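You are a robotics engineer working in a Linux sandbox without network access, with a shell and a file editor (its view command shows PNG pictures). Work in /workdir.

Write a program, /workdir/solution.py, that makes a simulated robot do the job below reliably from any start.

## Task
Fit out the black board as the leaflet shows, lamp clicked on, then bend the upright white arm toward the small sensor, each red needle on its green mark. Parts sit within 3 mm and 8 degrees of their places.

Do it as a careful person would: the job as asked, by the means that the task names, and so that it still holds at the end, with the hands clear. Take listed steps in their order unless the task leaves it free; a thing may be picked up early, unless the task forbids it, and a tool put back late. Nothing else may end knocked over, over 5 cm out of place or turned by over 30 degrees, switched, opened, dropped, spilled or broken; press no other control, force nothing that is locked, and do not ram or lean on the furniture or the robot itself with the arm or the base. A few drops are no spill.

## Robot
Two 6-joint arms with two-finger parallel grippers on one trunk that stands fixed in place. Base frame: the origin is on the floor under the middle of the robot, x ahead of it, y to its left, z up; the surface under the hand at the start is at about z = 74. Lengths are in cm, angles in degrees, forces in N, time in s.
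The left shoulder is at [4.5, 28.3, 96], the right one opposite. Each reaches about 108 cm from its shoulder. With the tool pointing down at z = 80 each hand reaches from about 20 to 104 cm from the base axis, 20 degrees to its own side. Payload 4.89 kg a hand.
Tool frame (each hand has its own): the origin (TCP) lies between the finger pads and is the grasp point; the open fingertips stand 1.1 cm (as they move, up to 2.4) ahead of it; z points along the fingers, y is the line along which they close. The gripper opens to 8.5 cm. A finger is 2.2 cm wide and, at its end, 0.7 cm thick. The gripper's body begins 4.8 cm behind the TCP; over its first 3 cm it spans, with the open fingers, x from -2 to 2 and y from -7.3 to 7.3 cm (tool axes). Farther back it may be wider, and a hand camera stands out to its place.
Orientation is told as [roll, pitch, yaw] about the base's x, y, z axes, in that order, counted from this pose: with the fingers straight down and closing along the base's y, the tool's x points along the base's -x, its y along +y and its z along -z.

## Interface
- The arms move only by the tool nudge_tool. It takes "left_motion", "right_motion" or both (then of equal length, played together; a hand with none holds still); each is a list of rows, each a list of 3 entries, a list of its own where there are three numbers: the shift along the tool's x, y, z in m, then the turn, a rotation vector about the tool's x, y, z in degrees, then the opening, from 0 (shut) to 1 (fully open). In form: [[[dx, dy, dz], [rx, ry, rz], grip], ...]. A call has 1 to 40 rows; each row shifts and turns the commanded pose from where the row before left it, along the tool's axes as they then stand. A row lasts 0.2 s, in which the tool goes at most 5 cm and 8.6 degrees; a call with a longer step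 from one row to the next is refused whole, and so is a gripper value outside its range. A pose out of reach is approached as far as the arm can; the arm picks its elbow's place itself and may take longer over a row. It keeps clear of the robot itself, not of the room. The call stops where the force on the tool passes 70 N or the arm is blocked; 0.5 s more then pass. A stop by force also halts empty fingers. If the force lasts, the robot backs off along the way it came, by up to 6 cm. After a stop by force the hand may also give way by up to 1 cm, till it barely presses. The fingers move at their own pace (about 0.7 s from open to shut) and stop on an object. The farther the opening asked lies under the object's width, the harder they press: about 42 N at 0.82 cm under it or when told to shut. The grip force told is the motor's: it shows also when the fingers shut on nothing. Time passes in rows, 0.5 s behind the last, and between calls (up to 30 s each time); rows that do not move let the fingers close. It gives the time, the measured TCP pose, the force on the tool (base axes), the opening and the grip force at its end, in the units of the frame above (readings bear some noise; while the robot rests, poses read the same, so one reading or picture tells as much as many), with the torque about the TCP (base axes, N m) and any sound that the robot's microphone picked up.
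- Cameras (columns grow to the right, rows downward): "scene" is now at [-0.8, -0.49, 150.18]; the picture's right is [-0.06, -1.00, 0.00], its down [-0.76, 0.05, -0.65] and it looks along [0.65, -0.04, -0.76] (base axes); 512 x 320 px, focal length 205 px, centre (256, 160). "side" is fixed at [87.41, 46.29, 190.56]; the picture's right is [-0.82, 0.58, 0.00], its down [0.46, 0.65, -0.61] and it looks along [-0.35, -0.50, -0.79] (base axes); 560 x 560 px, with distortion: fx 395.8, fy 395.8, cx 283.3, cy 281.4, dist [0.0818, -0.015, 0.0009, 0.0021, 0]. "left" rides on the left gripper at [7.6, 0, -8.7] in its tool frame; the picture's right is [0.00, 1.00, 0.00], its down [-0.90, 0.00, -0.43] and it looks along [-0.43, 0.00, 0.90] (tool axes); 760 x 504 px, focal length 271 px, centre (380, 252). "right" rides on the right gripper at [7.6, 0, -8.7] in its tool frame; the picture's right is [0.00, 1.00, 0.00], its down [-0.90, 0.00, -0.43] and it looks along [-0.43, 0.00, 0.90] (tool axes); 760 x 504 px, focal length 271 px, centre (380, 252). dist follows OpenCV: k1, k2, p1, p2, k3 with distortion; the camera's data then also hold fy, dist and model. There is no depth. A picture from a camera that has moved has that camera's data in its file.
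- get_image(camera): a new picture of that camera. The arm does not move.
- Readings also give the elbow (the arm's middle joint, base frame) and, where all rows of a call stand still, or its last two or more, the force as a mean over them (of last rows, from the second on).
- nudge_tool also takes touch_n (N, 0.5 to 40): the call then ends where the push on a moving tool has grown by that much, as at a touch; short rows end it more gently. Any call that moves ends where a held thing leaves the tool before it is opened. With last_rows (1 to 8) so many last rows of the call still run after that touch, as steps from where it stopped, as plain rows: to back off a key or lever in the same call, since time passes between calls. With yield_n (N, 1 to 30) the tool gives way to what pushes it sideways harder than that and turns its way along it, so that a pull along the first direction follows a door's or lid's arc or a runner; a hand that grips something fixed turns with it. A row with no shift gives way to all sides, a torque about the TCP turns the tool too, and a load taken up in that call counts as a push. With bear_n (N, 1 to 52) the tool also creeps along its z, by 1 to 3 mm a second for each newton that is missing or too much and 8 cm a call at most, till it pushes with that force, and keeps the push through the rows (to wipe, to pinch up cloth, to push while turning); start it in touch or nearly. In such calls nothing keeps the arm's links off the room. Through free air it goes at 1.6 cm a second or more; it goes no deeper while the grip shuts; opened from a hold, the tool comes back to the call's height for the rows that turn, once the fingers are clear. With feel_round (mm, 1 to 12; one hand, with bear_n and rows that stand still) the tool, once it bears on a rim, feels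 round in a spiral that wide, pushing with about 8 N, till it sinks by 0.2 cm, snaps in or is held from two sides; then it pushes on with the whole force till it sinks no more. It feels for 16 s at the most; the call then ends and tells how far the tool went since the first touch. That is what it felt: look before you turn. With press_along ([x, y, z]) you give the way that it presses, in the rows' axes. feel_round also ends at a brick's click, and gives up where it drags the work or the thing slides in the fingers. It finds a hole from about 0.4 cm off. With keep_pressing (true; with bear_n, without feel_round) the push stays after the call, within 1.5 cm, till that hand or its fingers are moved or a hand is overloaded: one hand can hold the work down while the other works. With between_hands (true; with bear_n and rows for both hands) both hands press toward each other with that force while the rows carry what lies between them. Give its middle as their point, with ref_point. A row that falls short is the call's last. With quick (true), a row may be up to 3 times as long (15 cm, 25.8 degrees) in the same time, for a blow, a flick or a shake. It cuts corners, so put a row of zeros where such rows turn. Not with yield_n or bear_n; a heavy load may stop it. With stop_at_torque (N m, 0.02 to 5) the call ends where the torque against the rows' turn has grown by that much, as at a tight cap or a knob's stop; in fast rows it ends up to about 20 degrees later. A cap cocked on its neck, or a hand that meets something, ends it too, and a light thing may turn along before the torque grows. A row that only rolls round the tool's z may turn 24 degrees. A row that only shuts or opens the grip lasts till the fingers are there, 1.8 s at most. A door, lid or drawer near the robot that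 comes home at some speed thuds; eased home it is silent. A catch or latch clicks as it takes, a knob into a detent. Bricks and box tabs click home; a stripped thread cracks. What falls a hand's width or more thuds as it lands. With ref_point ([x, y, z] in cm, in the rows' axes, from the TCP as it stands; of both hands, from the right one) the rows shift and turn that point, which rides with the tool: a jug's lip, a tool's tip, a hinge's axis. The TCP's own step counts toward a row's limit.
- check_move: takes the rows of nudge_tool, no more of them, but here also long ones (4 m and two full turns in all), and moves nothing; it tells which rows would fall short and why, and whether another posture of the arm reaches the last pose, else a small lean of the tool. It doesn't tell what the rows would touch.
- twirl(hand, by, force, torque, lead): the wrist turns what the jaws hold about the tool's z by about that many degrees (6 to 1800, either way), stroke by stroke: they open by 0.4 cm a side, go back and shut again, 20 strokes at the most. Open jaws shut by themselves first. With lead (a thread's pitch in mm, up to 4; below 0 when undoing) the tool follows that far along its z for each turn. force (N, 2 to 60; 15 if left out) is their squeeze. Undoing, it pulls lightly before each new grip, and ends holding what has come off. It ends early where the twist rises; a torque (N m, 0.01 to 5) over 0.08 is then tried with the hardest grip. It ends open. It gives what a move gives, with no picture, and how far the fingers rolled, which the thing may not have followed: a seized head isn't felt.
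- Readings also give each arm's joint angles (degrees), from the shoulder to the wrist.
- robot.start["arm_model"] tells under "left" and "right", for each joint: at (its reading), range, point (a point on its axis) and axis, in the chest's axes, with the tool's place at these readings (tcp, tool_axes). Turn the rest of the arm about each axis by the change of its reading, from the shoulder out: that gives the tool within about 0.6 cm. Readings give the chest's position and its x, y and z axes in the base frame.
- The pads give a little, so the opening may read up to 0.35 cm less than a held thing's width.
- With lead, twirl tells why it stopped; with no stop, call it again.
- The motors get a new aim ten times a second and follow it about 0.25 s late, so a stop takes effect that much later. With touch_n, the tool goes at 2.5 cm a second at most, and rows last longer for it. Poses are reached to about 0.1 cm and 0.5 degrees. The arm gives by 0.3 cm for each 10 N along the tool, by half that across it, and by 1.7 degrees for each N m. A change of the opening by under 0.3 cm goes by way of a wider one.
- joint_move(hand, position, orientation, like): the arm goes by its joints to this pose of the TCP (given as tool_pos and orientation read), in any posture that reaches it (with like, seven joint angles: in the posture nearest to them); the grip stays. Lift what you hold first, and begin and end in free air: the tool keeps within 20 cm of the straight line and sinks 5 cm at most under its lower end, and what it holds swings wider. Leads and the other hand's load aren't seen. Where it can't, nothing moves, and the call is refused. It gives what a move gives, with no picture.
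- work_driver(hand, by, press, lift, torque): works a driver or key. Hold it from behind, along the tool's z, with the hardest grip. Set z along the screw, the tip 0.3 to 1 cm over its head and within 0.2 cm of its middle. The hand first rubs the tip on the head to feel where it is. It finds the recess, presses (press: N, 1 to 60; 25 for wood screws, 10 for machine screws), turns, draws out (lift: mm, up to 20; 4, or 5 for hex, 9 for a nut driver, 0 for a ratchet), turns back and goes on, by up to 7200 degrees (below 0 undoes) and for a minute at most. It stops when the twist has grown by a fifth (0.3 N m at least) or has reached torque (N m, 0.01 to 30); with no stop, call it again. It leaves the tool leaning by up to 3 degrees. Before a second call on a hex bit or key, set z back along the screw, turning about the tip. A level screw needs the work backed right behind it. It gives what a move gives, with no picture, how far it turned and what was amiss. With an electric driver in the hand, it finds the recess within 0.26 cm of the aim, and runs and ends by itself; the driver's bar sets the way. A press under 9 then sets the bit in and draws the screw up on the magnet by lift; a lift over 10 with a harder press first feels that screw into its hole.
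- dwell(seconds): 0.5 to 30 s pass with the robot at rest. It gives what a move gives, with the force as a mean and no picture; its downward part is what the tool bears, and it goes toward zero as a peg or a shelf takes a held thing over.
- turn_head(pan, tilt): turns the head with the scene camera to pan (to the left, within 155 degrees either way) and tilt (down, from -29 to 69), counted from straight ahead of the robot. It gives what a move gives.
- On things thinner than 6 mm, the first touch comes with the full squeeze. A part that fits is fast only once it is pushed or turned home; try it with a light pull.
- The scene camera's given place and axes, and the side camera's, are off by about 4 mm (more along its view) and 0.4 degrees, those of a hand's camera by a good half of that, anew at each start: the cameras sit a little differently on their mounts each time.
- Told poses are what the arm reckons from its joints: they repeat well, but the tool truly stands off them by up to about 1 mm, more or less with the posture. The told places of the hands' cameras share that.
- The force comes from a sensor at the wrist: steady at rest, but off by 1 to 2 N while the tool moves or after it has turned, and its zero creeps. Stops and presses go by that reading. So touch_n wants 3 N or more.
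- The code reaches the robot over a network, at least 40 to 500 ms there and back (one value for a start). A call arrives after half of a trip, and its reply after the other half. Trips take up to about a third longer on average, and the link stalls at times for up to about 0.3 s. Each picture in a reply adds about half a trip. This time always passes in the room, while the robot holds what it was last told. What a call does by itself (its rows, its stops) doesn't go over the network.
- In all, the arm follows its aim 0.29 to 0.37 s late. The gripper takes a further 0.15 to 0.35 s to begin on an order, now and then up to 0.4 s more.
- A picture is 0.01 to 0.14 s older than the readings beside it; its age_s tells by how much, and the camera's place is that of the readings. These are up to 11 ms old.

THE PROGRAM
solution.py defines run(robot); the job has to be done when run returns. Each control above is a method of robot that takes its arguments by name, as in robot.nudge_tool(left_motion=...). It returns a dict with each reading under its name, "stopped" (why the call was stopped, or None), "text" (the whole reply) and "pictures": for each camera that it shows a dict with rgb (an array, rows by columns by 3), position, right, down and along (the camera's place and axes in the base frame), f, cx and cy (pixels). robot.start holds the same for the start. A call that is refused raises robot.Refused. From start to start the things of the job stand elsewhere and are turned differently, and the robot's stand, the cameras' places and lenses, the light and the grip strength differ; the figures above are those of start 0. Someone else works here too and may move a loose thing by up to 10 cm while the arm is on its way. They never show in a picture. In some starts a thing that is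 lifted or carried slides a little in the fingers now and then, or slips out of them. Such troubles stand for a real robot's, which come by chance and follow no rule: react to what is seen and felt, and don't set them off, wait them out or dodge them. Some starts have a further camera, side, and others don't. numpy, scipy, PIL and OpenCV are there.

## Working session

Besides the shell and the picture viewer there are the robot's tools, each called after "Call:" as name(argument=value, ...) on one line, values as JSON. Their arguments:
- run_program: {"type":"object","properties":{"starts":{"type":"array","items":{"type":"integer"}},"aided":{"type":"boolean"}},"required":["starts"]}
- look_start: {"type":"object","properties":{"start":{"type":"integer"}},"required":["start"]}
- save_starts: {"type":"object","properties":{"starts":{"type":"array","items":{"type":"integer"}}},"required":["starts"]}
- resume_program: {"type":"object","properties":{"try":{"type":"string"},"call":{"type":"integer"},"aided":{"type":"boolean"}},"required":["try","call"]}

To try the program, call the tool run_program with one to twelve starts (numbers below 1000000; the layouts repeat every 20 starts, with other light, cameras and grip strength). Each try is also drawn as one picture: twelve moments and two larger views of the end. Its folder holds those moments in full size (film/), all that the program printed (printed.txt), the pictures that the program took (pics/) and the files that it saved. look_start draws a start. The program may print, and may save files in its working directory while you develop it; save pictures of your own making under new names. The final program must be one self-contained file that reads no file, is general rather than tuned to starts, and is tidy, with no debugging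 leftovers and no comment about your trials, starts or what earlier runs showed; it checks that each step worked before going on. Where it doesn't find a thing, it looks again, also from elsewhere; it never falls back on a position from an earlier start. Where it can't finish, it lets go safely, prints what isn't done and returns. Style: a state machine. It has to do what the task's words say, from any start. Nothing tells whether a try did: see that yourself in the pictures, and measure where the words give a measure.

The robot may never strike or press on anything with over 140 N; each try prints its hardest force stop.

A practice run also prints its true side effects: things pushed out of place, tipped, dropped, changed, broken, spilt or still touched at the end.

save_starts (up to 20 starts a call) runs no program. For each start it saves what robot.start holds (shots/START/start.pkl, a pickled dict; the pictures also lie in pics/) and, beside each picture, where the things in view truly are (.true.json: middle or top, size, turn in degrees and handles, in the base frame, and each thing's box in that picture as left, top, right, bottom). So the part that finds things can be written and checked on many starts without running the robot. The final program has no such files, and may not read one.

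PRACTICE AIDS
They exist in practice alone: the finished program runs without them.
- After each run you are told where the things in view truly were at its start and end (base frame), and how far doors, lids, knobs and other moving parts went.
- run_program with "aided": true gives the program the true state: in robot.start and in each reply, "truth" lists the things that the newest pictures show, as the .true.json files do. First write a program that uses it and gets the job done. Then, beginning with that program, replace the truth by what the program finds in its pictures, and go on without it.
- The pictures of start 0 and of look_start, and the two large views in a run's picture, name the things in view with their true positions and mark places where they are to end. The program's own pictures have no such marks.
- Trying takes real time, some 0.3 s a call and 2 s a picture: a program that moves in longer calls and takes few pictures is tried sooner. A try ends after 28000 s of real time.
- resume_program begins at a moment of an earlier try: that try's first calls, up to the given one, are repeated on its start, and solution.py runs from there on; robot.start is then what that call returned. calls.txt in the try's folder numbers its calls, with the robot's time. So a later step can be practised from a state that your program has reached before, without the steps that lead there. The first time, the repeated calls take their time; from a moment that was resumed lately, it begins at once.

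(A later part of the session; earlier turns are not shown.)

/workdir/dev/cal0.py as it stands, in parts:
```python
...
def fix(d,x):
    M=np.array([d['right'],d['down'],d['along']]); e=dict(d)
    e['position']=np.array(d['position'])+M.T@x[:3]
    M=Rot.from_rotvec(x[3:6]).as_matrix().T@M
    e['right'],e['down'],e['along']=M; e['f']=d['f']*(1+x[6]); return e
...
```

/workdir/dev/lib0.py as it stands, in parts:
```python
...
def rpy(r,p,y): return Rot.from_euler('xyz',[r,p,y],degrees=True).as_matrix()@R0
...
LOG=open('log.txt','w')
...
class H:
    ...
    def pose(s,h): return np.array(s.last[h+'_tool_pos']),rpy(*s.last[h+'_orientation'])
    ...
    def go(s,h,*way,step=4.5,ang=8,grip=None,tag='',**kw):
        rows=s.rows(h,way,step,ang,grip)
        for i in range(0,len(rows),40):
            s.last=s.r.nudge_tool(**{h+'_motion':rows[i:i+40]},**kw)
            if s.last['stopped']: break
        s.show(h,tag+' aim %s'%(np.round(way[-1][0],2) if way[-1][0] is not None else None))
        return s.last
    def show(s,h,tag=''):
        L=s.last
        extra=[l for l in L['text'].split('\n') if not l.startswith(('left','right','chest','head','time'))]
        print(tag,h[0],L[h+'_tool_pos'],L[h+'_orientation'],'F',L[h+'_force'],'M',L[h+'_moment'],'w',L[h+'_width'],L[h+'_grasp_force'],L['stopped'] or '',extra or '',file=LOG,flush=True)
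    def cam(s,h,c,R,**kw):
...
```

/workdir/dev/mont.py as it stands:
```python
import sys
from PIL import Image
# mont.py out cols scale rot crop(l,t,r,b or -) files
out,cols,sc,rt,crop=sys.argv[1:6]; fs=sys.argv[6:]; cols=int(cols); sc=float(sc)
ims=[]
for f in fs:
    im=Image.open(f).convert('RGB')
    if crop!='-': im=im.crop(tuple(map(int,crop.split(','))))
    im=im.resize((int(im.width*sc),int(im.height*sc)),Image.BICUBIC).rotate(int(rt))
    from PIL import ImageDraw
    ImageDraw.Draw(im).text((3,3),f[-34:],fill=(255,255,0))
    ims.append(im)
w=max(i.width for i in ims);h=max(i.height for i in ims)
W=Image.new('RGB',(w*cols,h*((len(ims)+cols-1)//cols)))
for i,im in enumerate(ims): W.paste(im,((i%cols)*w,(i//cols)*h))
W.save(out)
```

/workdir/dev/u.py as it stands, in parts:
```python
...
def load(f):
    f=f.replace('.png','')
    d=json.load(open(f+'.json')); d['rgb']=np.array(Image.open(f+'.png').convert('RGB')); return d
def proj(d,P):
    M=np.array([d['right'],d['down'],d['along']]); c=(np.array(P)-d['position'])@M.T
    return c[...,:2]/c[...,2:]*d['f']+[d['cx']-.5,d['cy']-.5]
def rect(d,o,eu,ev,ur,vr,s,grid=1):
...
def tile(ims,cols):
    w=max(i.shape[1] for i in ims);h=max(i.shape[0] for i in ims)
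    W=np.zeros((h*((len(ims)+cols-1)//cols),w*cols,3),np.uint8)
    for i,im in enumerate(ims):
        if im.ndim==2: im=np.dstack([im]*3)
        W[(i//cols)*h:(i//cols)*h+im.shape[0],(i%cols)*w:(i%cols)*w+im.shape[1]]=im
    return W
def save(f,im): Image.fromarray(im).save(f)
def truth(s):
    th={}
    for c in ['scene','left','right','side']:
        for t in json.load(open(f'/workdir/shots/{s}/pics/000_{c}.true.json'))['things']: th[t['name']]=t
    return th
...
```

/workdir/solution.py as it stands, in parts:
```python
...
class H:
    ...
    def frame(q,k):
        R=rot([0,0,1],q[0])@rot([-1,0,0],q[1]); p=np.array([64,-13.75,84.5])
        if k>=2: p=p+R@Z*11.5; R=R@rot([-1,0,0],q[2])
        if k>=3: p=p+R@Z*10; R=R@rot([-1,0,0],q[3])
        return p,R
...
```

```bash
cd /workdir/runs/005_start0; python3 /workdir/dev/mont.py /tmp/m.png 6 1.1 180 260,170,500,450 $(ls pics/*t.png | grep -v 000_)
```

```text
(no output)
```

View /tmp/m.png

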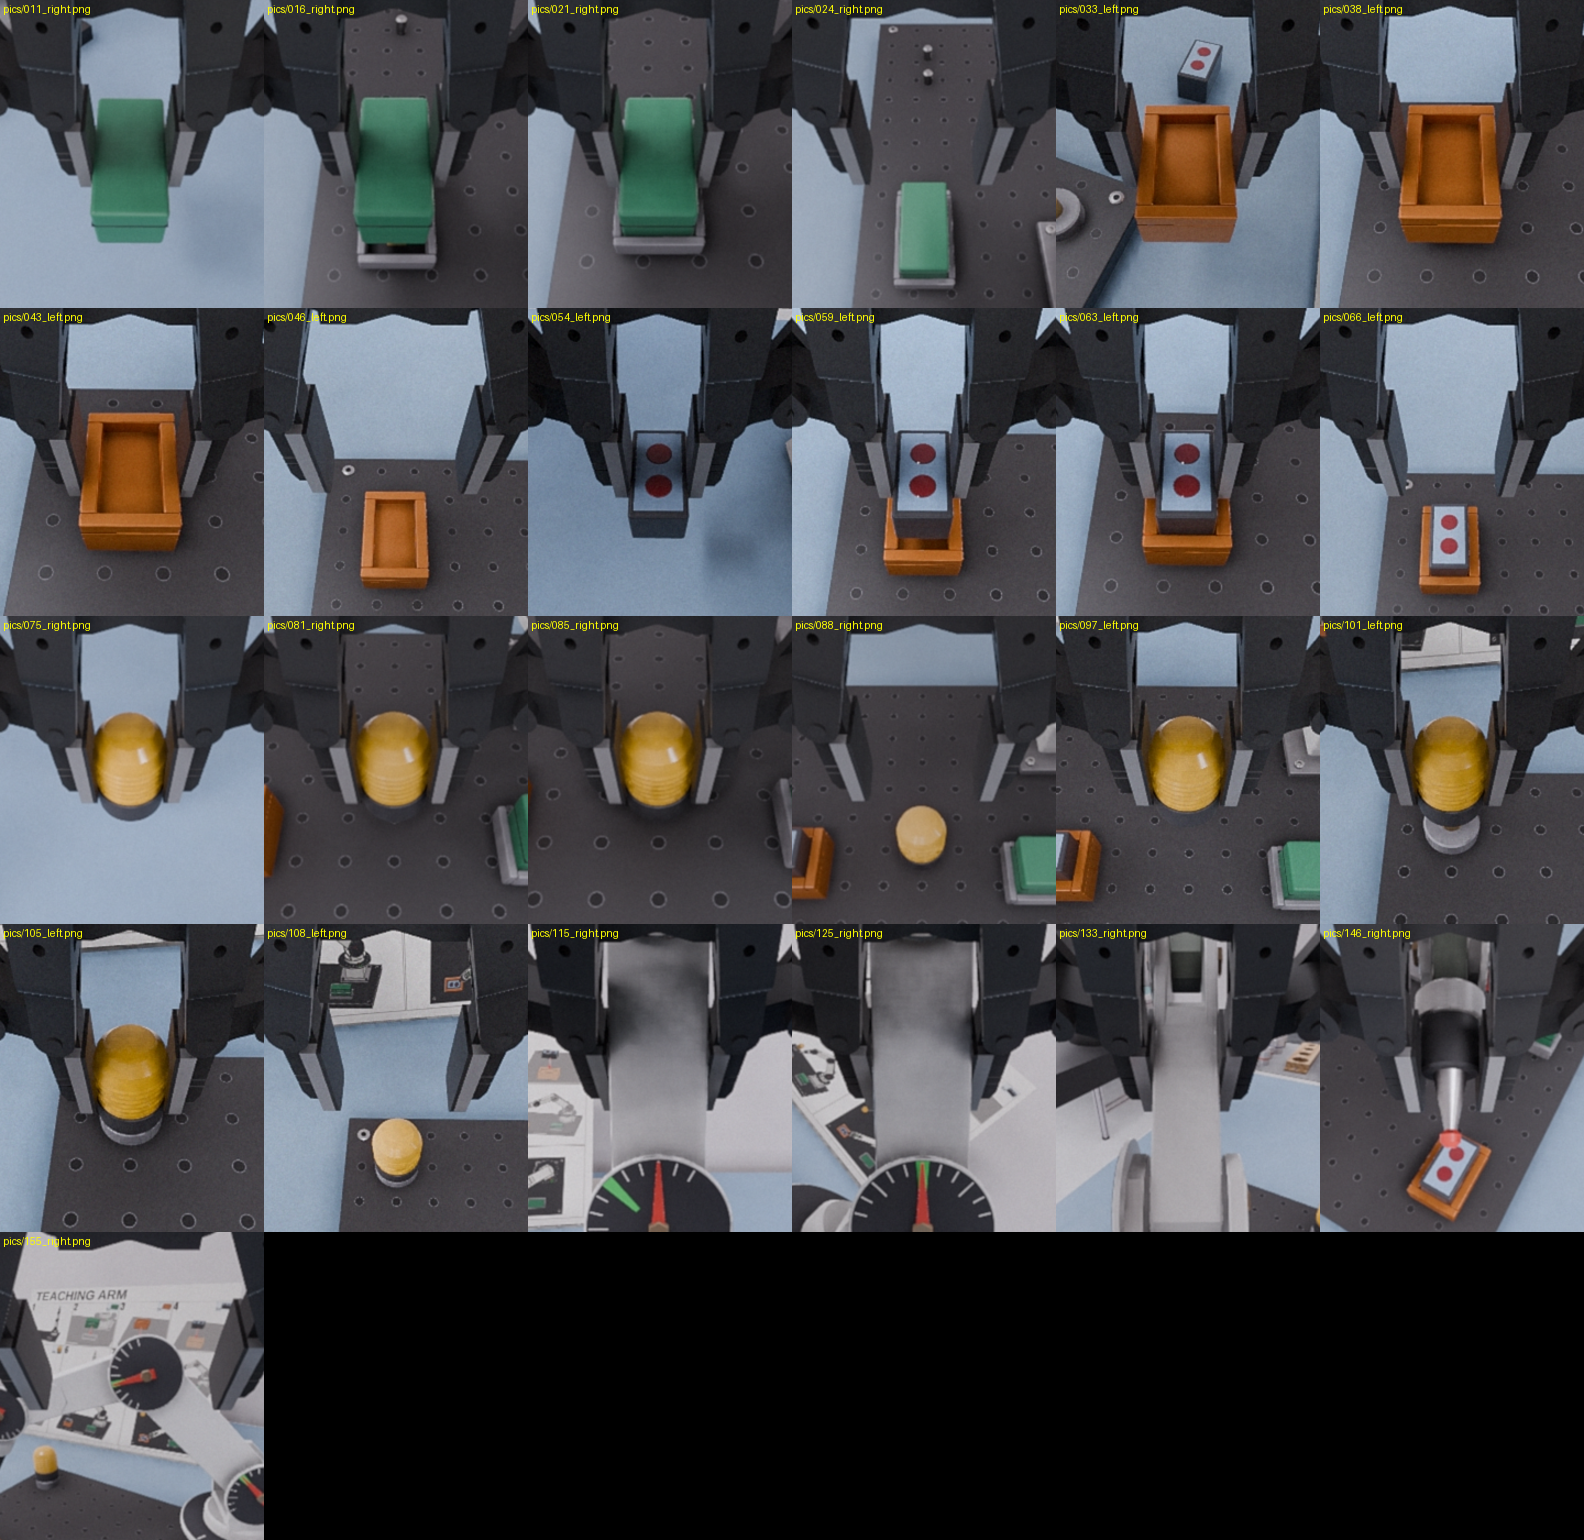

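```bash
cd /workdir/dev; cat > meas2.py <<'E'
from cal0 import *
xl=np.r_[-0.091,0.054,0.128,np.radians([0.09,0.15,-0.45]),0]; xr=np.r_[-0.027,-0.093,-0.138,np.radians([-0.11,-0.13,0.13]),0]
def L(f):
    d=fix(load('../runs/'+f),xl if 'left' in f else xr); d['position']=d['position']-[0,0,.08]; return d
def ax(a): a=np.radians(a); return np.array([np.cos(a),np.sin(a),0]),np.array([-np.sin(a),np.cos(a),0])
if __name__=='__main__':
  ims=[rect(L('002_start0/pics/019_left'),[68.9,25.9,76.2],*ax(94),(-3.5,3.5),(-2.5,2.5),70,.5),
  rect(L('002_start0/pics/021_left'),[73,13.1,76.5],*ax(112),(-3.5,3.5),(-2.5,2.5),70,.5),
  rect(L('002_start0/pics/029_right'),[56.4,-38.9,77],*ax(43),(-3.5,3.5),(-2.5,2.5),70,.5),
  rect(L('003_start0/pics/025_right'),np.array([56.4,-38.9,74])+ax(43)[1]*1.5,ax(43)[0],Z,(-3.5,3.5),(-1,4),70,.5),
  rect(L('003_start0/pics/028_right'),np.array([75.8,-30.5,74]),ax(29)[1],Z,(-3.5,3.5),(-.3,4.7),70,.5),
  rect(L('005_start0/pics/088_right'),np.array([52.1,6.85,75.5])-[2.8*0+1.9,0,0],Y,Z,(-3.5,3.5),(-.3,4.7),70,.5)]
  row=[]
  for s in range(20):
    o=np.array(truth(s)['teaching arm shoulder']['pivot']);o[2]=75.5
    row.append(rect(load(f'../shots/{s}/pics/000_scene'),o+[-5.5,10.5,0],-Y,X,(-21,21),(-14,14),7,0))
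  a=tile(ims,3);b=tile(row,5)
  save('/tmp/m.png',np.vstack([a[:,:1470],b[:,:1470]]))
E
python3 meas2.py
```

```text
(no output)
```

View /tmp/m.png

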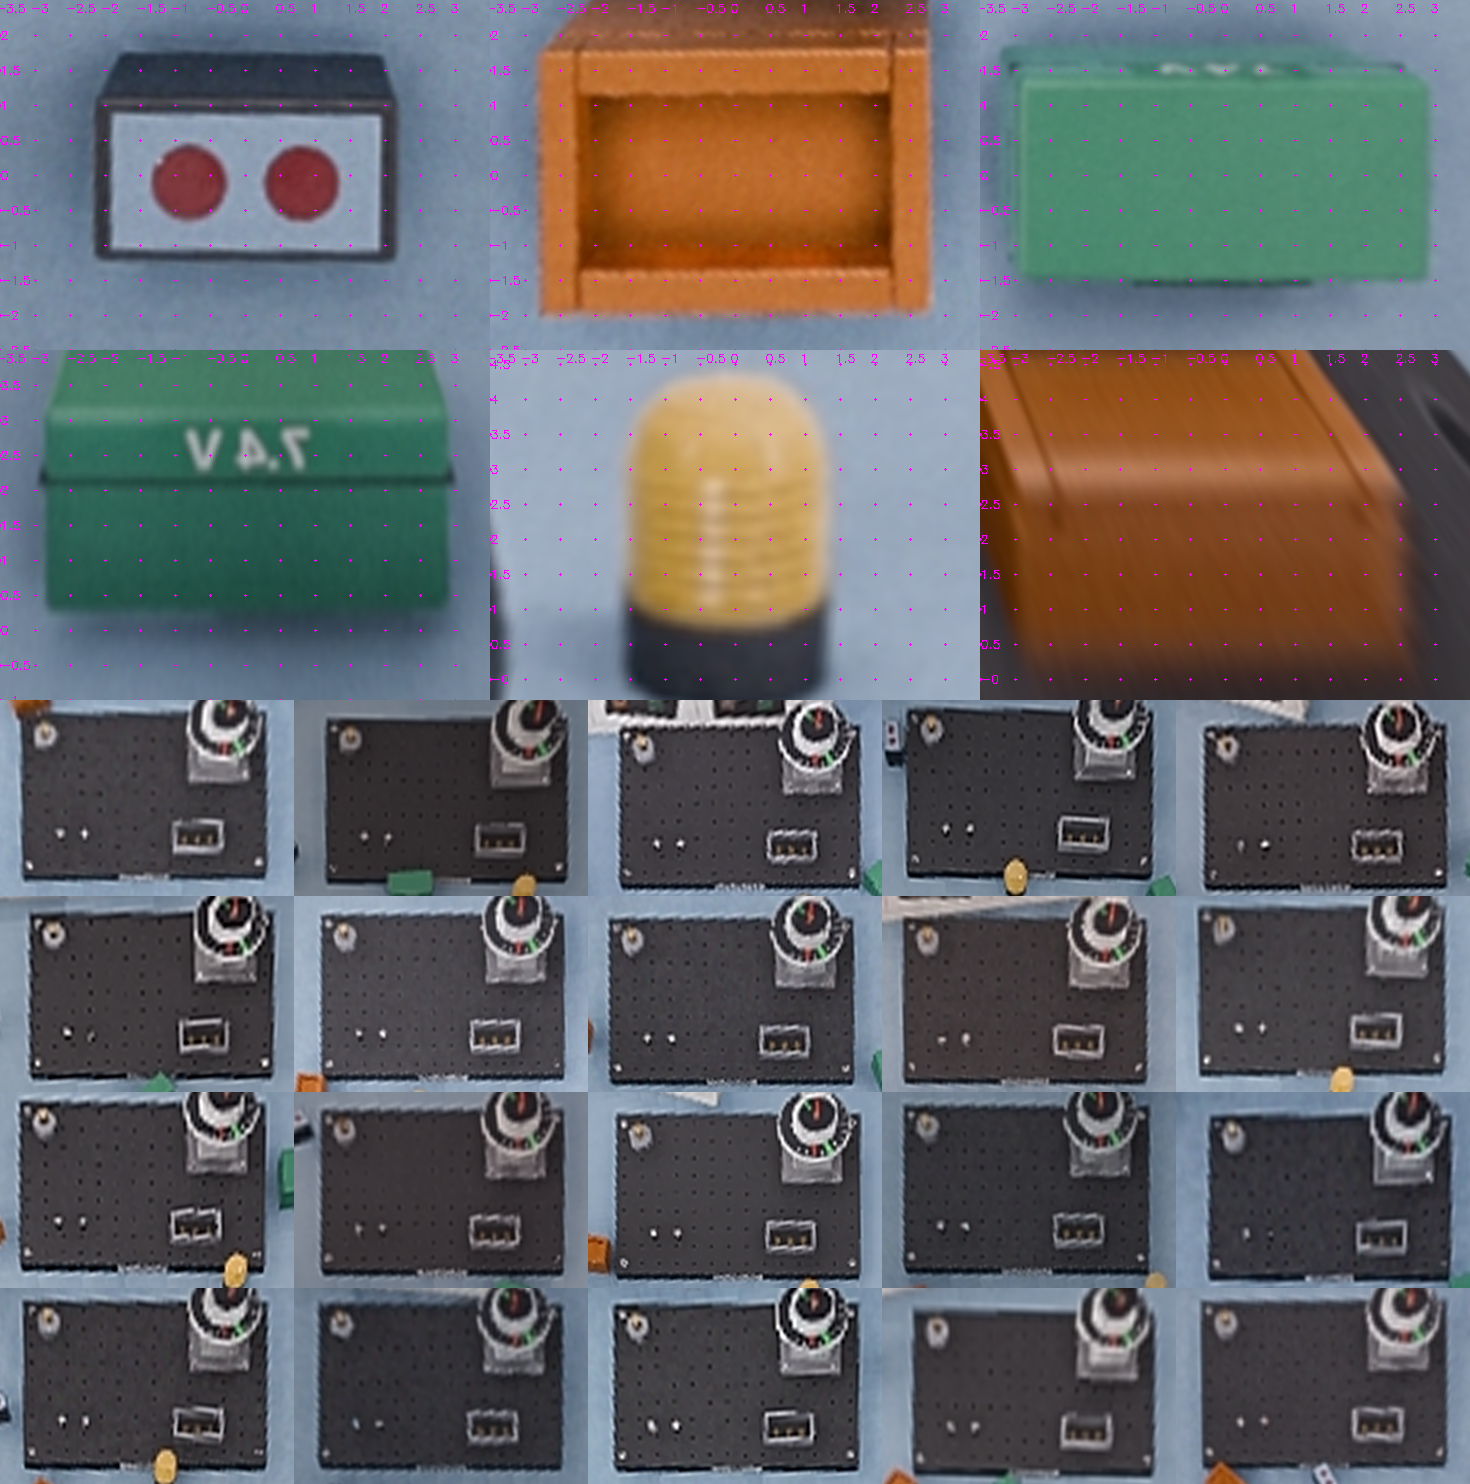

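```bash
cd /workdir/dev; cat > col.py <<'E'
from u import *
import collections
D=collections.defaultdict(list)
for s in range(20):
    T=truth(s); o=np.array(T['teaching arm shoulder']['pivot']);o[2]=75.5
    P={k:np.array(T[k]['centre'])+[0,0,T[k]['size'][2]/2*(.4 if 'lamp' in k else 1)] for k in('battery pack','sensor nest','warning lamp')}
    t=T['small target sensor'];a=np.radians(t['yaw']);P['dot']=np.array(t['centre'])+[.8*np.cos(a),.8*np.sin(a),1.1]
    P['board']=o+[-6.7,10.5,0];P['table']=o+[-19.5,30,-1.5];P['table2']=o+[8,-9,-1.5];P['stud']=o+[2,24.25,2];P['contact']=o+[-12.3,3,0]
    for c in('left','right','scene'):
        d=load(f'../shots/{s}/pics/000_{c}')
        for k,p in P.items():
            u,v=proj(d,p).round().astype(int)
            if 3<u<d['rgb'].shape[1]-3 and 3<v<288:
                n=1 if k not in('dot','stud','contact') else 0
                m=np.median(d['rgb'][v-n:v+n+1,u-n:u+n+1].reshape(-1,3),0)
                D[k,c=='scene'].append(cv2.cvtColor(np.float32([[m]]),cv2.COLOR_RGB2HSV)[0,0])
np.set_printoptions(suppress=True,precision=2,linewidth=200)
for k,v in sorted(D.items()):
    v=np.array(v); v[:,0]=(v[:,0]+40)%360-40; print(k,len(v),*[np.percentile(v[:,i],[0,10,50,90,100]).round(2 if i==1 else 0) for i in range(3)])
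E
python3 col.py; cd ..; python3 dev/mont.py /tmp/m.png 4 0.5 180 - shots/{1,3,4,5,9,11,13,16,18,19}/pics/000_{left,right}.png
```

```text
('battery pack', False) 25 [148. 150. 154. 157. 161.] [0.24 0.3  0.37 0.42 0.47] [128. 135. 150. 172. 197.]
('battery pack', True) 20 [151. 152. 155. 159. 165.] [0.41 0.42 0.45 0.47 0.49] [ 89. 109. 130. 142. 151.]
('board', False) 38 [-40. -32. 276. 313. 315.] [0.04 0.05 0.07 0.09 0.16] [ 62.  68.  76.  90. 103.]
('board', True) 20 [-40. -40. 260. 288. 315.] [0.03 0.04 0.08 0.11 0.13] [49. 55. 66. 70. 78.]
('contact', False) 39 [-30.  18.  33.  35.  38.] [0.04 0.19 0.36 0.42 0.47] [ 54.  67. 149. 172. 200.]
('contact', True) 20 [  0.   0.  20. 273. 317.] [0.02 0.04 0.11 0.29 0.46] [ 28.  39.  76. 176. 195.]
('dot', False) 24 [-25. -15.  -7.  -0. 300.] [0.06 0.2  0.49 0.57 0.58] [109. 122. 146. 179. 199.]
('dot', True) 20 [219. 222. 241. 270. 280.] [0.07 0.08 0.1  0.28 0.81] [ 21.  56. 174. 217. 237.]
('sensor nest', False) 30 [ 24.  24.  26.  27. 246.] [0.12 0.65 0.74 0.86 0.92] [ 81. 146. 180. 204. 219.]
('sensor nest', True) 20 [22. 25. 26. 27. 28.] [0.72 0.74 0.81 0.88 0.89] [112. 125. 162. 181. 189.]
('stud', False) 29 [ 29.  31.  33.  35. 220.] [0.12 0.27 0.35 0.42 0.55] [111. 147. 167. 199. 247.]
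('stud', True) 20 [  0.  15.  21. 241. 312.] [0.07 0.09 0.19 0.35 1.  ] [ 15.  45.  92. 171. 217.]
('table', False) 29 [ 25.  27. 211. 214. 255.] [0.02 0.14 0.17 0.66 0.83] [145. 162. 183. 209. 226.]
('table', True) 20 [ 26. 190. 212. 214. 217.] [0.15 0.16 0.21 0.3  0.78] [136. 146. 176. 193. 195.]
('table2', False) 22 [-36. 209. 212. 259. 300.] [0.02 0.09 0.16 0.21 0.23] [ 46.  60. 178. 194. 230.]
('table2', True) 20 [209. 211. 212. 214. 216.] [0.17 0.19 0.24 0.26 0.29] [129. 140. 167. 183. 184.]
('warning lamp', False) 28 [ 34.  34.  36.  39. 300.] [0.01 0.32 0.41 0.49 0.57] [183. 191. 215. 235. 255.]
('warning lamp', True) 20 [34. 35. 37. 41. 48.] [0.3  0.41 0.49 0.56 0.6 ] [162. 166. 202. 217. 229.]
```

View /tmp/m.png

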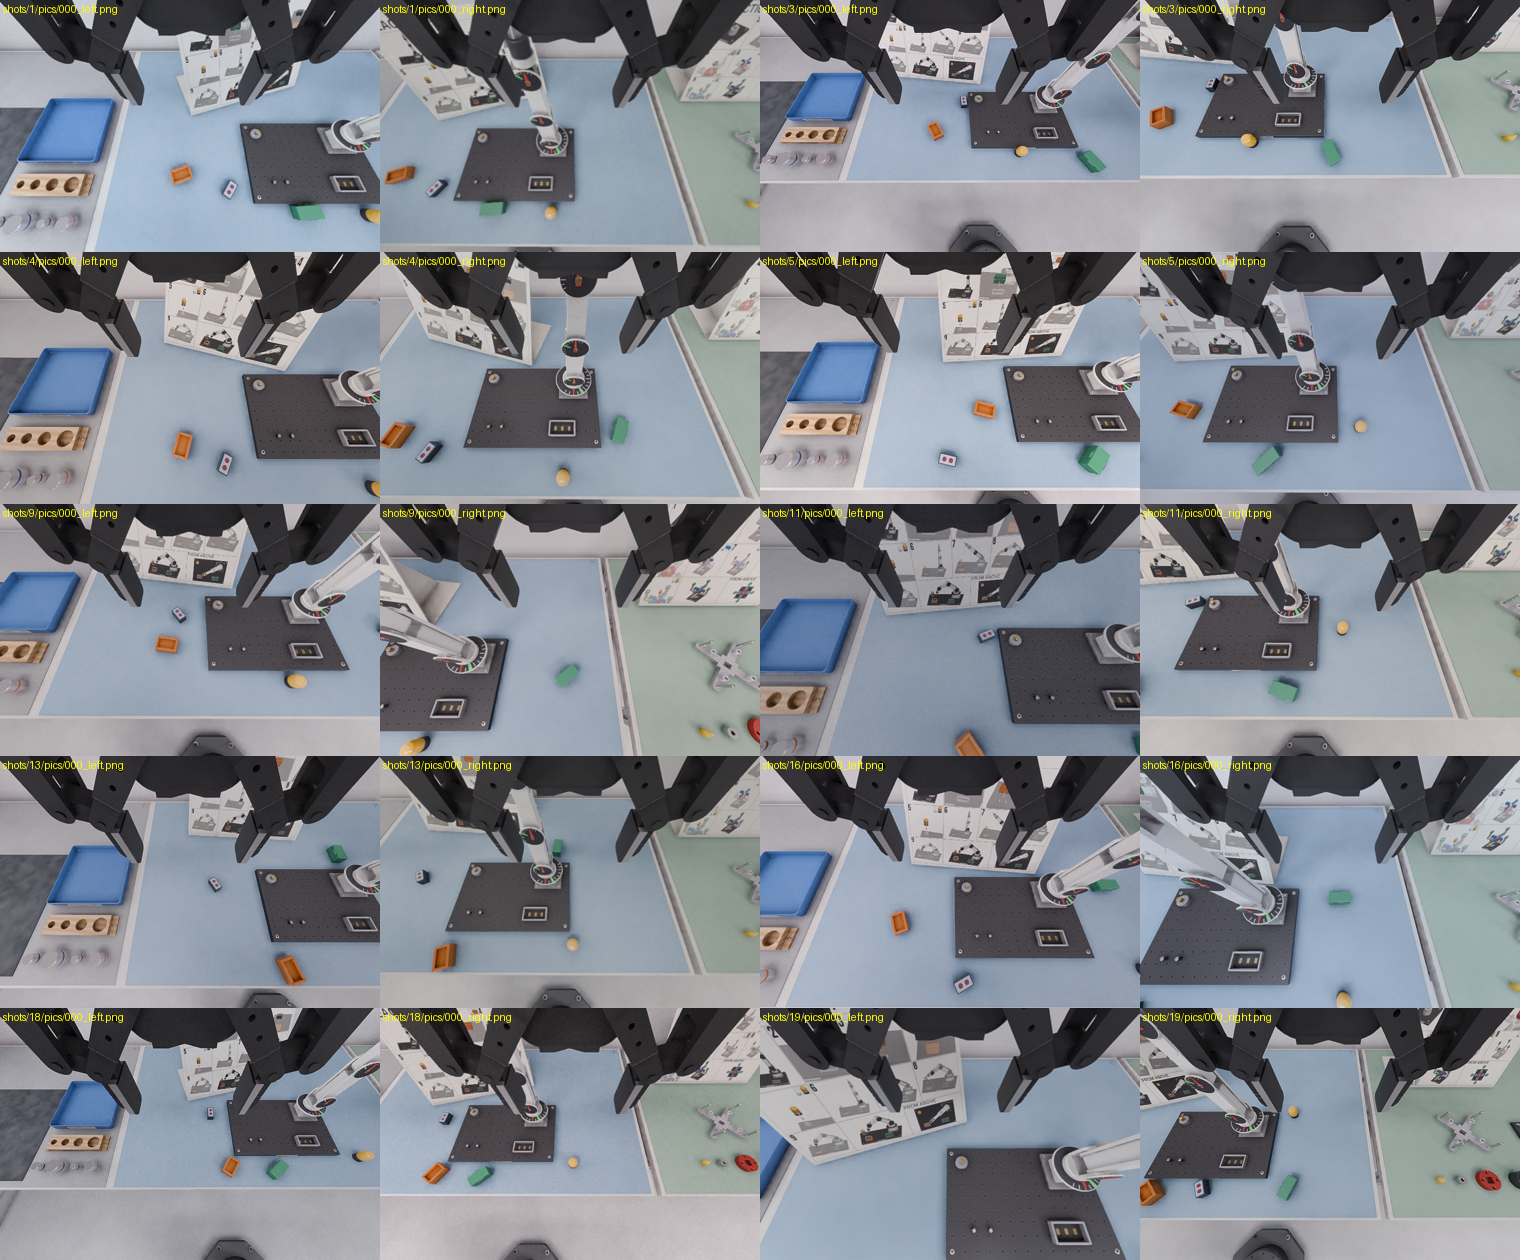

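```bash
cd /workdir; sed -i "s/,L\['stopped'\] or '',extra or ''/,[e.replace('stopped in ','').replace('the commanded pose','cmd').replace('the force on the tool changed by as much as was asked; cmd now lies on the row\\\\'s line, as far along as the tool got','TOUCH') for e in extra] or ''/" dev/lib0.py; cat dev/lib0.py > solution.py; cat >> solution.py <<'E'
Z=np.array([0,0,1.])
def run(robot):
    h=H(robot)
    T={t['name']:t for t in robot.start['truth']}
    B=np.array([58.5,-3.25,75.5])
    def err(hand,p,R):
        q,Q=h.pose(hand); return '%s %s'%((q-p).round(2),np.degrees(Rot.from_matrix(Q@R.T).as_rotvec()).round(1))
    def fine(hand,p,R):
        h.go(hand,(p,R),(None,None)); h.go(hand,(p,R),(None,None))
    for p,y in (([50,-30,85],0),([55,-25,88],40)):
        R=rpy(0,0,y);o=[]
        h.go('right',(p,R));o.append(err('right',p,R))
        h.go('right',(None,None),(None,None));o.append(err('right',p,R))
        for i in range(4): h.go('right',(p,R));o.append(err('right',p,R))
        print('ERR',*o,file=LOG)
    def pick(hand,xy,z,yaw,w):
        R=rpy(0,0,yaw); p=np.array([*xy[:2],z])
        h.go(hand,(p+6*Z,R),grip=(w+1.2)/8.5); fine(hand,p,R); h.go(hand,(None,None),grip=0)
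        h.go(hand,(p+7*Z,R))
    def put(hand,p,yaw,w,force,offs):
        R=rpy(0,0,yaw)
        h.go(hand,(p+5.5*Z,R))
        for o in offs:
            q=p+[*o,0]
            h.go(hand,(h.pose(hand)[0]*[1,1,0]+(p[2]+2)*Z,None))
            fine(hand,q+1.8*Z,R)
            h.go(hand,(q-.5*Z,R),step=.2,touch_n=5); a=err(hand,p,R)
            h.go(hand,(None,None),(None,None),bear_n=force,feel_round=4)
            print('PUT',w,o,a,'->',err(hand,p,R),h.last['stopped'][28:70],h.last.get('heard'),file=LOG)
        if force>25:
            for i in range(6): h.go(hand,(h.pose(hand)[0]+.08*Z,None),(None,None),(None,None),tag='pull')
        h.go(hand,(None,None),grip=(w+1.5)/8.5); h.go(hand,(p+7*Z,R))
    O=[(.1,0),(0,-.12),(.2,.2),(-.3,0),(0,0)]
    pick('right',T['battery pack']['centre'],78,43,3); put('right',B+[-6.8,-7.5,4],90,3,12,O)
    h.go('right',([50,-32,88],rpy(0,0,0)))
    pick('left',T['sensor nest']['centre'],77,112,3.8); put('left',B+[-6.4,10.1,3],90,3.8,12,O)
    pick('left',T['small target sensor']['centre'],77.5,94,2.4); put('left',B+[-6.4,10.1,3.5+1.8],90,2.4,12,O)
    h.go('left',([55,35,90],rpy(0,0,0)))
    pick('right',T['warning lamp']['centre'],77.2,0,3)
    h.go('right',([48,-30,84],None),(B+[-5,1.25,9],None)); fine('right',B+[-5,1.25,3.2],rpy(0,0,0)); h.go('right',(None,None),grip=.6)
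    h.go('right',(B+[-5,1.25,9],None),([45,-32,92],rpy(0,0,0)))
    pick('left',B+[-5,1.25,0],75.5+3.2,0,3); put('left',B+[7.5,13.75,1+3.2],0,3,30,[(.2,-.15)])
E
```

```text
(no output)
```

Call:
run_program(starts=[0], aided=true)

```text
start 0: the program crashed; ended at 68 s after 33 calls; force stops 0; side effects: teach battery is still touched; picture: runs/006_start0/film.png
truly, at the start (base frame, cm): battery pack middle [56.4, -38.9, 75.5], turned 43.0 degrees; sensor nest middle [73.0, 13.1, 75.2], turned 112.0 degrees; small target sensor middle [68.9, 25.9, 75.1], turned 94.0 degrees; warning lamp middle [75.8, -30.5, 76.1], turned 166.0 degrees; teaching arm elbow middle [64.0, -13.8, 100.2], turned to -0.0 degrees (shut -15.0, open 90.0); teaching arm wrist middle [64.0, -13.8, 108.7], turned to -0.0 degrees (shut -15.0, open 90.0); teaching arm shoulder middle [63.9, -13.8, 89.5], turned to 0.0 degrees (shut -15.0, open 60.0); teaching arm turret middle [63.8, -13.8, 82.2], turned to 0.0 degrees (shut -30.0, open 60.0); leaflet middle [90.5, 16.0, 87.3], turned -83.0 degrees
truly, at the end (base frame, cm): battery pack middle [51.7, -9.7, 78.1], turned 89.0 degrees; sensor nest middle [73.0, 13.1, 75.2], turned 112.0 degrees; small target sensor middle [68.9, 25.9, 75.1], turned 94.0 degrees; warning lamp middle [75.8, -30.5, 76.1], turned 166.0 degrees; teaching arm turret middle [63.8, -13.8, 82.2], turned to 0.0 degrees (shut -30.0, open 60.0); teaching arm shoulder middle [63.9, -13.8, 89.5], turned to 0.0 degrees (shut -15.0, open 60.0); teaching arm elbow middle [64.0, -13.8, 100.2], turned to -0.0 degrees (shut -15.0, open 90.0); teaching arm wrist middle [64.0, -13.8, 108.7], turned to -0.0 degrees (shut -15.0, open 90.0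); leaflet middle [90.5, 16.0, 87.3], turned -83.0 degrees
truly, parts that move: teaching arm elbow turns from -15 (shut) to 90 (open) degrees: -0 at the start, -0 to -0 on the way, -0 at the end; teaching arm wrist turns from -15 (shut) to 90 (open) degrees: -0 at the start, -0 to -0 on the way, -0 at the end; teaching arm shoulder turns from -15 (shut) to 60 (open) degrees: 0 at the start, 0 to 0 on the way, 0 at the end; teaching arm turret turns from -30 (shut) to 60 (open) degrees: 0 at the start, 0 to 0 on the way, 0 at the end
Traceback (most recent call last):
  File "solution.py", line 72, in run
    pick('right',T['battery pack']['centre'],78,43,3); put('right',B+[-6.8,-7.5,4],90,3,12,O)
                                                       ~~~^^^^^^^^^^^^^^^^^^^^^^^^^^^^^^^^^^^
  File "solution.py", line 67, in put
    print('PUT',w,o,a,'->',err(hand,p,R),h.last['stopped'][28:70],h.last.get('heard'),file=LOG)
                                         ~~~~~~~~~~~~~~~~~^^^^^^^
TypeError: 'NoneType' object is not subscriptable
```

```bash
cd /workdir/runs/006_start0; grep -v '^ aim' log.txt | sed 's/aim None //' | cut -c1-330
```

```text
ERR [ 0.06 -0.01  0.04] [-0.2 -0.2 -0.1] [ 0.   -0.02  0.03] [-0.1 -0.1 -0.1] [ 0.   -0.02  0.03] [-0.1 -0.1 -0.1] [ 0.01  0.07 -0.05] [0.3 0.3 0.3] [0.   0.01 0.01] [-0.1 -0.2 -0.1] [0.   0.01 0.  ] [-0.1 -0.1 -0.1]
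ERR [-0.02 -0.08 -0.04] [-0.1  0.3 -0. ] [-0.01 -0.08 -0.02] [-0.1  0.2 -0. ] [-0.02  0.03 -0.03] [-0.1  0.2 -0. ] [0.04 0.02 0.05] [-0.  -0.3 -0. ] [0.03 0.02 0.04] [-0.  -0.3 -0. ] [-0.06  0.02 -0.06] [0.5 0.2 0. ]
PUT 3 (0.1, 0) [ 0.09 -0.03  1.24] [0.1 0.1 0.5] -> [ 0.04 -0.13  0.05] [0.  0.2 0. ] ): it sank and bears again, or is held fro None
PUT 3 (0, -0.12) [-0.04 -0.1   1.26] [-0.  -0.3  0. ] -> [ 0.06 -0.1   0.04] [0.  0.2 0. ] ): it sank and bears again, or is held fro None
```

```bash
cd /workdir/runs/006_start0; tail -12 log.txt | sed 's/aim None //' | cut -c1-420; python3 /workdir/dev/mont.py /tmp/m.png 1 1 0 - film/$(ls film | tail -1)
```

```text
PUT 3 (0.1, 0) [ 0.09 -0.03  1.24] [0.1 0.1 0.5] -> [ 0.04 -0.13  0.05] [0.  0.2 0. ] ): it sank and bears again, or is held fro None
 aim [ 51.74 -10.88  81.5 ] r [51.75, -10.88, 81.47] [0.1, -0.1, 90.0] F [0.1, -0.9, -1.2] M [0.11, 0.0, -0.03] w 3.0 42.1 
 r [51.74, -10.91, 81.31] [0.2, 0.0, 90.0] F [0.2, -0.5, -1.2] M [0.06, 0.03, -0.02] w 3.0 41.9 
 r [51.75, -10.9, 81.31] [0.1, 0.0, 90.0] F [0.2, -0.2, -0.8] M [0.01, 0.02, -0.02] w 3.0 41.2 
 aim [ 51.7  -10.87  79.  ] r [51.66, -10.85, 80.76] [-0.3, 0.0, 90.0] F [-0.1, -0.4, 0.0] M [0.12, 0.06, 0.01] w 3.0 41.8 ['row 5 (right hand): TOUCH']
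 r [51.76, -10.85, 79.54] [0.2, 0.0, 90.0] F [0.3, -1.0, 1.6] M [0.15, -0.01, 0.01] w 3.0 41.7 ['the right tool went since the first touch: [0.1, 0.0, -1.21]', 'row 2 (right hand): it sank and bears again, or is held from two sides; cmd is now the measured one']
PUT 3 (0, -0.12) [-0.04 -0.1   1.26] [-0.  -0.3  0. ] -> [ 0.06 -0.1   0.04] [0.  0.2 0. ] ): it sank and bears again, or is held fro None
 aim [ 51.76 -10.85  81.5 ] r [51.74, -10.84, 81.49] [0.2, 0.0, 90.0] F [1.0, -0.3, -1.2] M [0.05, 0.15, 0.0] w 3.0 41.8 
 r [51.96, -10.55, 81.26] [0.2, 0.0, 90.0] F [0.2, -0.3, -1.0] M [0.03, 0.02, 0.02] w 3.0 42.1 
 r [51.86, -10.53, 81.36] [-0.3, 0.0, 90.0] F [0.0, 0.2, -1.1] M [-0.03, 0.0, 0.01] w 3.0 42.1 
 aim [ 51.9  -10.55  79.  ] r [51.87, -10.55, 80.76] [-0.3, 0.0, 90.0] F [-0.1, -0.6, 0.2] M [0.13, 0.04, 0.0] w 3.0 41.6 ['row 5 (right hand): TOUCH']
 r [51.76, -9.9, 80.64] [-0.4, -1.1, 87.8] F [-6.6, 0.7, 8.8] M [0.11, 0.24, 1.32] w 3.04 41.6 ['the right tool went since the first touch: [-0.11, 0.63, -0.09]']
```

```bash
mkdir -p /workdir/dev/src; cd /workdir/dev/src; cat > a_model.py <<'E'
"""Fit out the teaching arm's board, then bend the arm until each needle is on its mark.

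The order is the leaflet's: battery, nest, sensor, lamp, turret, shoulder, elbow, wrist.
Lengths are in cm, angles in degrees, forces in N. A pose is a 4 x 4 matrix.
"""
import itertools
from dataclasses import dataclass
from enum import Enum, auto

import cv2
import numpy as np
from scipy.optimize import least_squares
from scipy.spatial.transform import Rotation


class Trouble(Exception):
    """A step did not work."""


# ---------------------------------------------------------------- poses

X, Y, Z = np.eye(3)
DOWN = np.diag([-1.0, 1.0, -1.0, 1.0])      # the tool at zero roll, pitch and yaw
inv, norm = np.linalg.inv, np.linalg.norm


def motion(step):
    """The pose given by a shift and a rotation vector."""
    pose = np.eye(4)
    pose[:3, :3] = cv2.Rodrigues(np.radians(np.asarray(step[3:], float)))[0]
    pose[:3, 3] = step[:3]
    return pose


def shift(x, y, z):
    return motion([x, y, z, 0, 0, 0])


def turn(axis, angle):
    return motion([0, 0, 0, *(angle * axis)])


def step_between(a, b):
    """Shift and rotation vector from pose a to pose b, in a's axes."""
    change = inv(a) @ b
    return np.r_[change[:3, 3], Rotation.from_matrix(change[:3, :3]).as_rotvec(degrees=True)]


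def near(a, b, distance, angle):
    step = step_between(a, b)
    return norm(step[:3]) <= distance and norm(step[3:]) <= angle


def place(pose, points):
    return np.asarray(points, float) @ pose[:3, :3].T + pose[:3, 3]


def moved_to(pose, position):
    return shift(*(position - pose[:3, 3])) @ pose


def raised(pose, height):
    return shift(0, 0, height) @ pose


def backed(tool, distance):
    return tool @ shift(0, 0, -distance)


def heading(vector):
    return np.degrees(np.arctan2(vector[1], vector[0]))


def lean(pose):
    """The angle between a pose's z axis and straight up."""
    return np.degrees(np.arccos(np.clip(pose[2, 2], -1, 1)))


def line(a, b, distance, angle):
    """Evenly spaced poses after a, up to b, no farther apart than given."""
    step = step_between(a, b)
    count = int(max(norm(step[:3]) / distance, norm(step[3:]) / angle)) + 1
    return [a @ motion(step * (i + 1) / count) for i in range(count)]


def lattice(xs, ys, zs):
    return np.array(list(itertools.product(xs, ys, zs)), float)


def ring(radius, x, z):
    angles = np.linspace(0, 2 * np.pi, 24, endpoint=False)
    return np.c_[x + radius * np.cos(angles), radius * np.sin(angles), np.full(24, z)]


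def bevelled_box(size, bevel):
    corners = lattice(*[(-1, 1)] * 3)
    return np.vstack([corners * (np.array(size) / 2 - bevel * (1 - axis)) for axis in (X, Y, Z)])


# ---------------------------------------------------------------- the kit

# The board's frame: origin in the middle of its top, x away from the robot, y to the left.
BOARD_SIZE = np.array([23.0, 35.0, 1.5])
BOARD_HOLES = lattice(np.arange(-4, 5) * 2.5, np.arange(-6.5, 7) * 2.5, [0.03])
TURRET = shift(5.5, -10.5, 4.8)
FITTINGS = (                                # middle and size
    ((-6.8, -7.5, 0.62), (3.9, 6.9, 1.25)),         # battery bay
    ((-6.4, 10.1, 0.55), (0.9, 4.3, 1.1)),          # the nest's pins
    ((7.5, 13.75, 0.5), (3.0, 3.0, 1.0)),           # lamp socket
    ((7.5, 13.75, 1.5), (1.1, 1.1, 1.0)),           # its stud
    ((5.5, -10.5, 2.5), (8.8, 8.8, 5.0)),           # the teaching arm's pedestal
)
LEAFLET_WIDTH, LEAFLET_SLANT, LEAFLET_LEAN = 42.0, 28.2, 20.0
TABLE_HEIGHT = 74.0


@dataclass(frozen=True, eq=False)
class Part:
    """A loose part. Its frame: origin in the middle, x along its length, z up."""
    name: str
    size: tuple
    seat: np.ndarray        # where it belongs, in the board's frame
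    entry: float            # how far it sinks from the rim of its seat
    free_foot: float        # the height of its foot that the fingers have to leave free
    hues: tuple             # its colour: hues from, to
    saturation: float       # and the least saturation
    patches: tuple          # convex patches of it: points, and RGB weights that are high on them
    round: bool = False
    snaps: bool = False


def seat_at(x, y, z):
    return shift(x, y, z) @ turn(Z, 90)


GREEN, AMBER, RED, PALE = (-0.6, 1, -0.4), (0.8, 0.2, -1), (1, -0.6, -0.4), (0.3, 0.3, 0.3)
LAMP_DOME = ((1.43, -0.95), (1.43, 0.9), (1.33, 1.35), (1.08, 1.73), (0.7, 1.98), (0.2, 2.1))

BATTERY = Part("battery", (6.0, 3.0, 3.0), seat_at(-6.8, -7.5, 1.5), 1.25, 1.6, (138, 178), 0.19,
               ((bevelled_box((5.9, 2.9, 3.0), 0.08), GREEN),))
NEST = Part("nest", (5.6, 3.8, 2.5), seat_at(-6.4, 10.1, 1.25), 1.1, 0.5, (10, 31), 0.48,
            ((bevelled_box((5.6, 3.8, 2.5), 0.06), AMBER),))
SENSOR = Part("sensor", (4.4, 2.4, 2.2), seat_at(-6.4, 10.1, 2.9), 0.7, 1.0, (-30, 9), 0.28,
              ((ring(0.53, -0.8, 1.12), RED), (ring(0.53, 0.8, 1.12), RED),
               (lattice((-1.92, 1.92), (-0.98, 0.98), [1.1]), PALE)))
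LAMP = Part("lamp", (3.0, 3.0, 4.2), seat_at(7.5, 13.75, 3.1), 1.0, 0.6, (31, 58), 0.22,
            ((np.vstack([ring(r, 0, z) for r, z in LAMP_DOME]), AMBER),), round=True, snaps=True)
PARTS = (BATTERY, NEST, SENSOR, LAMP)


@dataclass(frozen=True, eq=False)
class Joint:
    """A joint of the teaching arm, with the link that it turns (along z in the link's frame)."""
    name: str
    rise: float             # from the joint before it
    axis: np.ndarray
    dial: np.ndarray        # in the joint's unturned frame: x to the zero, z out of the face
    radius: float           # of the dial's black face
    boxes: tuple            # the link's shape: middle and size
    width: float            # of the link between the fingers
    holds: tuple            # poses of the tool on the link, the best first


def upright_dial(depth):
    return shift(-depth, 0, 0) @ turn(Y, -90)


def holds_from_front(height):
    return tuple(backed(shift(0, 0, height) @ turn(Y, -pitch) @ DOWN, 0.5) for pitch in (55, 62, 50))


def holds_from_back(height, rolls):
    return tuple(backed(shift(0, 0, height) @ turn(X, roll) @ turn(Z, yaw) @ DOWN, 0.5)
                 for roll in rolls for yaw in (-90, 90))


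JOINTS = (
    Joint("turret", 0.0, Z, turn(Z, 180), 4.2,
          (((0, 0, 3.4), (5.6, 5.2, 6.8)),), 3.3, holds_from_front(9.8)),
    Joint("shoulder", 4.2, -X, upright_dial(2.7), 2.35,
          (((0, 0, 5.0), (3.8, 3.3, 10.0)), ((-0.2, 0, 11.5), (4.4, 4.2, 4.2))),
          3.3, holds_from_front(5.6)),
    Joint("elbow", 11.5, -X, upright_dial(2.15), 2.05,
          (((0, 0, 4.5), (2.4, 3.0, 9.0)), ((-0.2, 0, 10.0), (3.1, 3.7, 3.7))),
          2.4, holds_from_back(5.2, (75, 90, 60))),
    Joint("wrist", 10.0, -X, upright_dial(1.5), 1.75,
          (((0, 0, 3.7), (2.6, 2.6, 3.4)), ((0, 0, 6.8), (1.0, 1.0, 2.8))),
          2.35, holds_from_back(4.9, (110, 100, 120))),
)


def link_pose(board, angles, index):
    """The frame of the link that the joint with this index turns."""
    pose = board @ TURRET
    for joint, angle in zip(JOINTS[:index + 1], angles):
        pose = pose @ shift(0, 0, joint.rise) @ turn(joint.axis, angle)
    return pose


def dial_pose(board, angles, index):
    return link_pose(board, [*angles[:index], 0], index) @ JOINTS[index].dial


E
cat > b_vision.py <<'E'
# ---------------------------------------------------------------- seeing

class Picture:
    """A picture with its camera's pose; mount corrects the pose that the robot tells."""

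    def __init__(self, shot, mount=np.eye(4)):
        self.rgb = np.asarray(shot["rgb"], np.float32)
        self.grey = self.rgb.mean(axis=2)
        self.hsv = cv2.cvtColor(cv2.GaussianBlur(self.rgb, (0, 0), 0.8), cv2.COLOR_RGB2HSV)
        self.focal = shot["f"]
        self.centre = np.array([shot["cx"], shot["cy"]]) - 0.5
        self.told = shift(*shot["position"])
        axes = np.array([shot["right"], shot["down"], shot["along"]]).T
        self.told[:3, :3] = Rotation.from_matrix(axes).as_matrix()
        self.pose = self.told @ mount

    @property
    def eye(self):
        return self.pose[:3, 3]

    def project(self, points):
        seen = (points - self.eye) @ self.pose[:3, :3]
        return seen[..., :2] / np.maximum(seen[..., 2:], 0.1) * self.focal + self.centre

    def ray(self, pixel):
        ray = self.pose[:3, :3] @ np.r_[(pixel - self.centre) / self.focal, 1]
        return ray / norm(ray)

    def point_at_height(self, pixel, height):
        ray = self.ray(pixel)
        return self.eye + ray * (height - self.eye[2]) / min(ray[2], -0.01)

    def scale(self, point):
        """Pixels to the cm at a point."""
        return self.focal / max((point - self.eye) @ self.pose[:3, 2], 1.0)

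    def flat(self, image, plane, reach, scale):
        """The image as it falls on the square round a pose: columns along x, rows along y."""
        ticks = np.arange(-round(reach * scale), round(reach * scale) + 1) / scale
        xs, ys = np.meshgrid(ticks, ticks)
        return sample(image, self.project(place(plane, np.dstack([xs, ys, 0 * xs]))))

    def coloured(self, hues, saturation):
        hue, strength, value = cv2.split(self.hsv)
        return ((hue - hues[0]) % 360 < hues[1] - hues[0]) & (strength > saturation) & (value > 45)


def sample(image, pixels):
    return cv2.remap(image, pixels.astype(np.float32), None, cv2.INTER_CUBIC)


def plane_grid(reach, scale):
    """The x and y of each pixel of Picture.flat."""
    ticks = np.arange(-round(reach * scale), round(reach * scale) + 1) / scale
    return np.meshgrid(ticks, ticks)


def best_match(image, pattern, scale, method=cv2.TM_CCOEFF_NORMED):
    """How well a pattern fits, and where: x and y from the middle of a flat image."""
    scores = cv2.matchTemplate(image, pattern.astype(np.float32), method)
    row, column = np.add(np.unravel_index(scores[1:-1, 1:-1].argmax(), np.subtract(scores.shape, 2)), 1)

    def summit(before, at, after):
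        return np.clip(0.5 * (before - after) / min(before - 2 * at + after, -1e-9), -1, 1)

    spot = np.array([column + summit(*scores[row, column - 1:column + 2]),
                     row + summit(*scores[row - 1:row + 2, column])])
    return scores[row, column], (spot - (len(scores) - 1) / 2) / scale


def search_plane(picture, image, pattern, around, reach, yaws, scale):
    """The score (1 is perfect) and pose of a level pattern of weights in an image of -1 to 1."""
    found = []
    for yaw in yaws:
        plane = around @ turn(Z, yaw)
        flat = picture.flat(image.astype(np.float32), plane, reach + len(pattern) // 2 / scale, scale)
        score, spot = best_match(flat, pattern / np.abs(pattern).sum(), scale, cv2.TM_CCORR)
        found.append((score, plane @ shift(*spot, 0)))
    return max(found, key=lambda item: item[0])


def find_board(picture, around, reach, yaws, scale):
    """The board's pose, from its dark top on the lighter table, or None."""
    xs, ys = plane_grid(BOARD_SIZE[1] / 2 + 3, scale)
    outside = np.maximum(np.abs(xs) - BOARD_SIZE[0] / 2, np.abs(ys) - BOARD_SIZE[1] / 2)
    pattern = np.sign(-outside) * (np.abs(outside) < 3)
    light = np.percentile(picture.grey, 70)
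    darkness = np.clip((0.62 - picture.grey / light) * 8, -1, 1)
    score, pose = search_plane(picture, darkness, pattern, around, reach, yaws, scale)
    return pose if score > 0.5 else None


def find_leaflet(picture, board):
    """The pose of the middle of the leaflet's front foot, where white hides the blue, or None."""
    xs, ys = plane_grid(LEAFLET_WIDTH / 2 + 6, 2)
    beyond = np.abs(ys) - LEAFLET_WIDTH / 2
    pattern = (1.0 * ((beyond < 0) & (xs > 0) & (xs < 4)) - ((beyond < 0) & (xs < 0) & (xs > -4))
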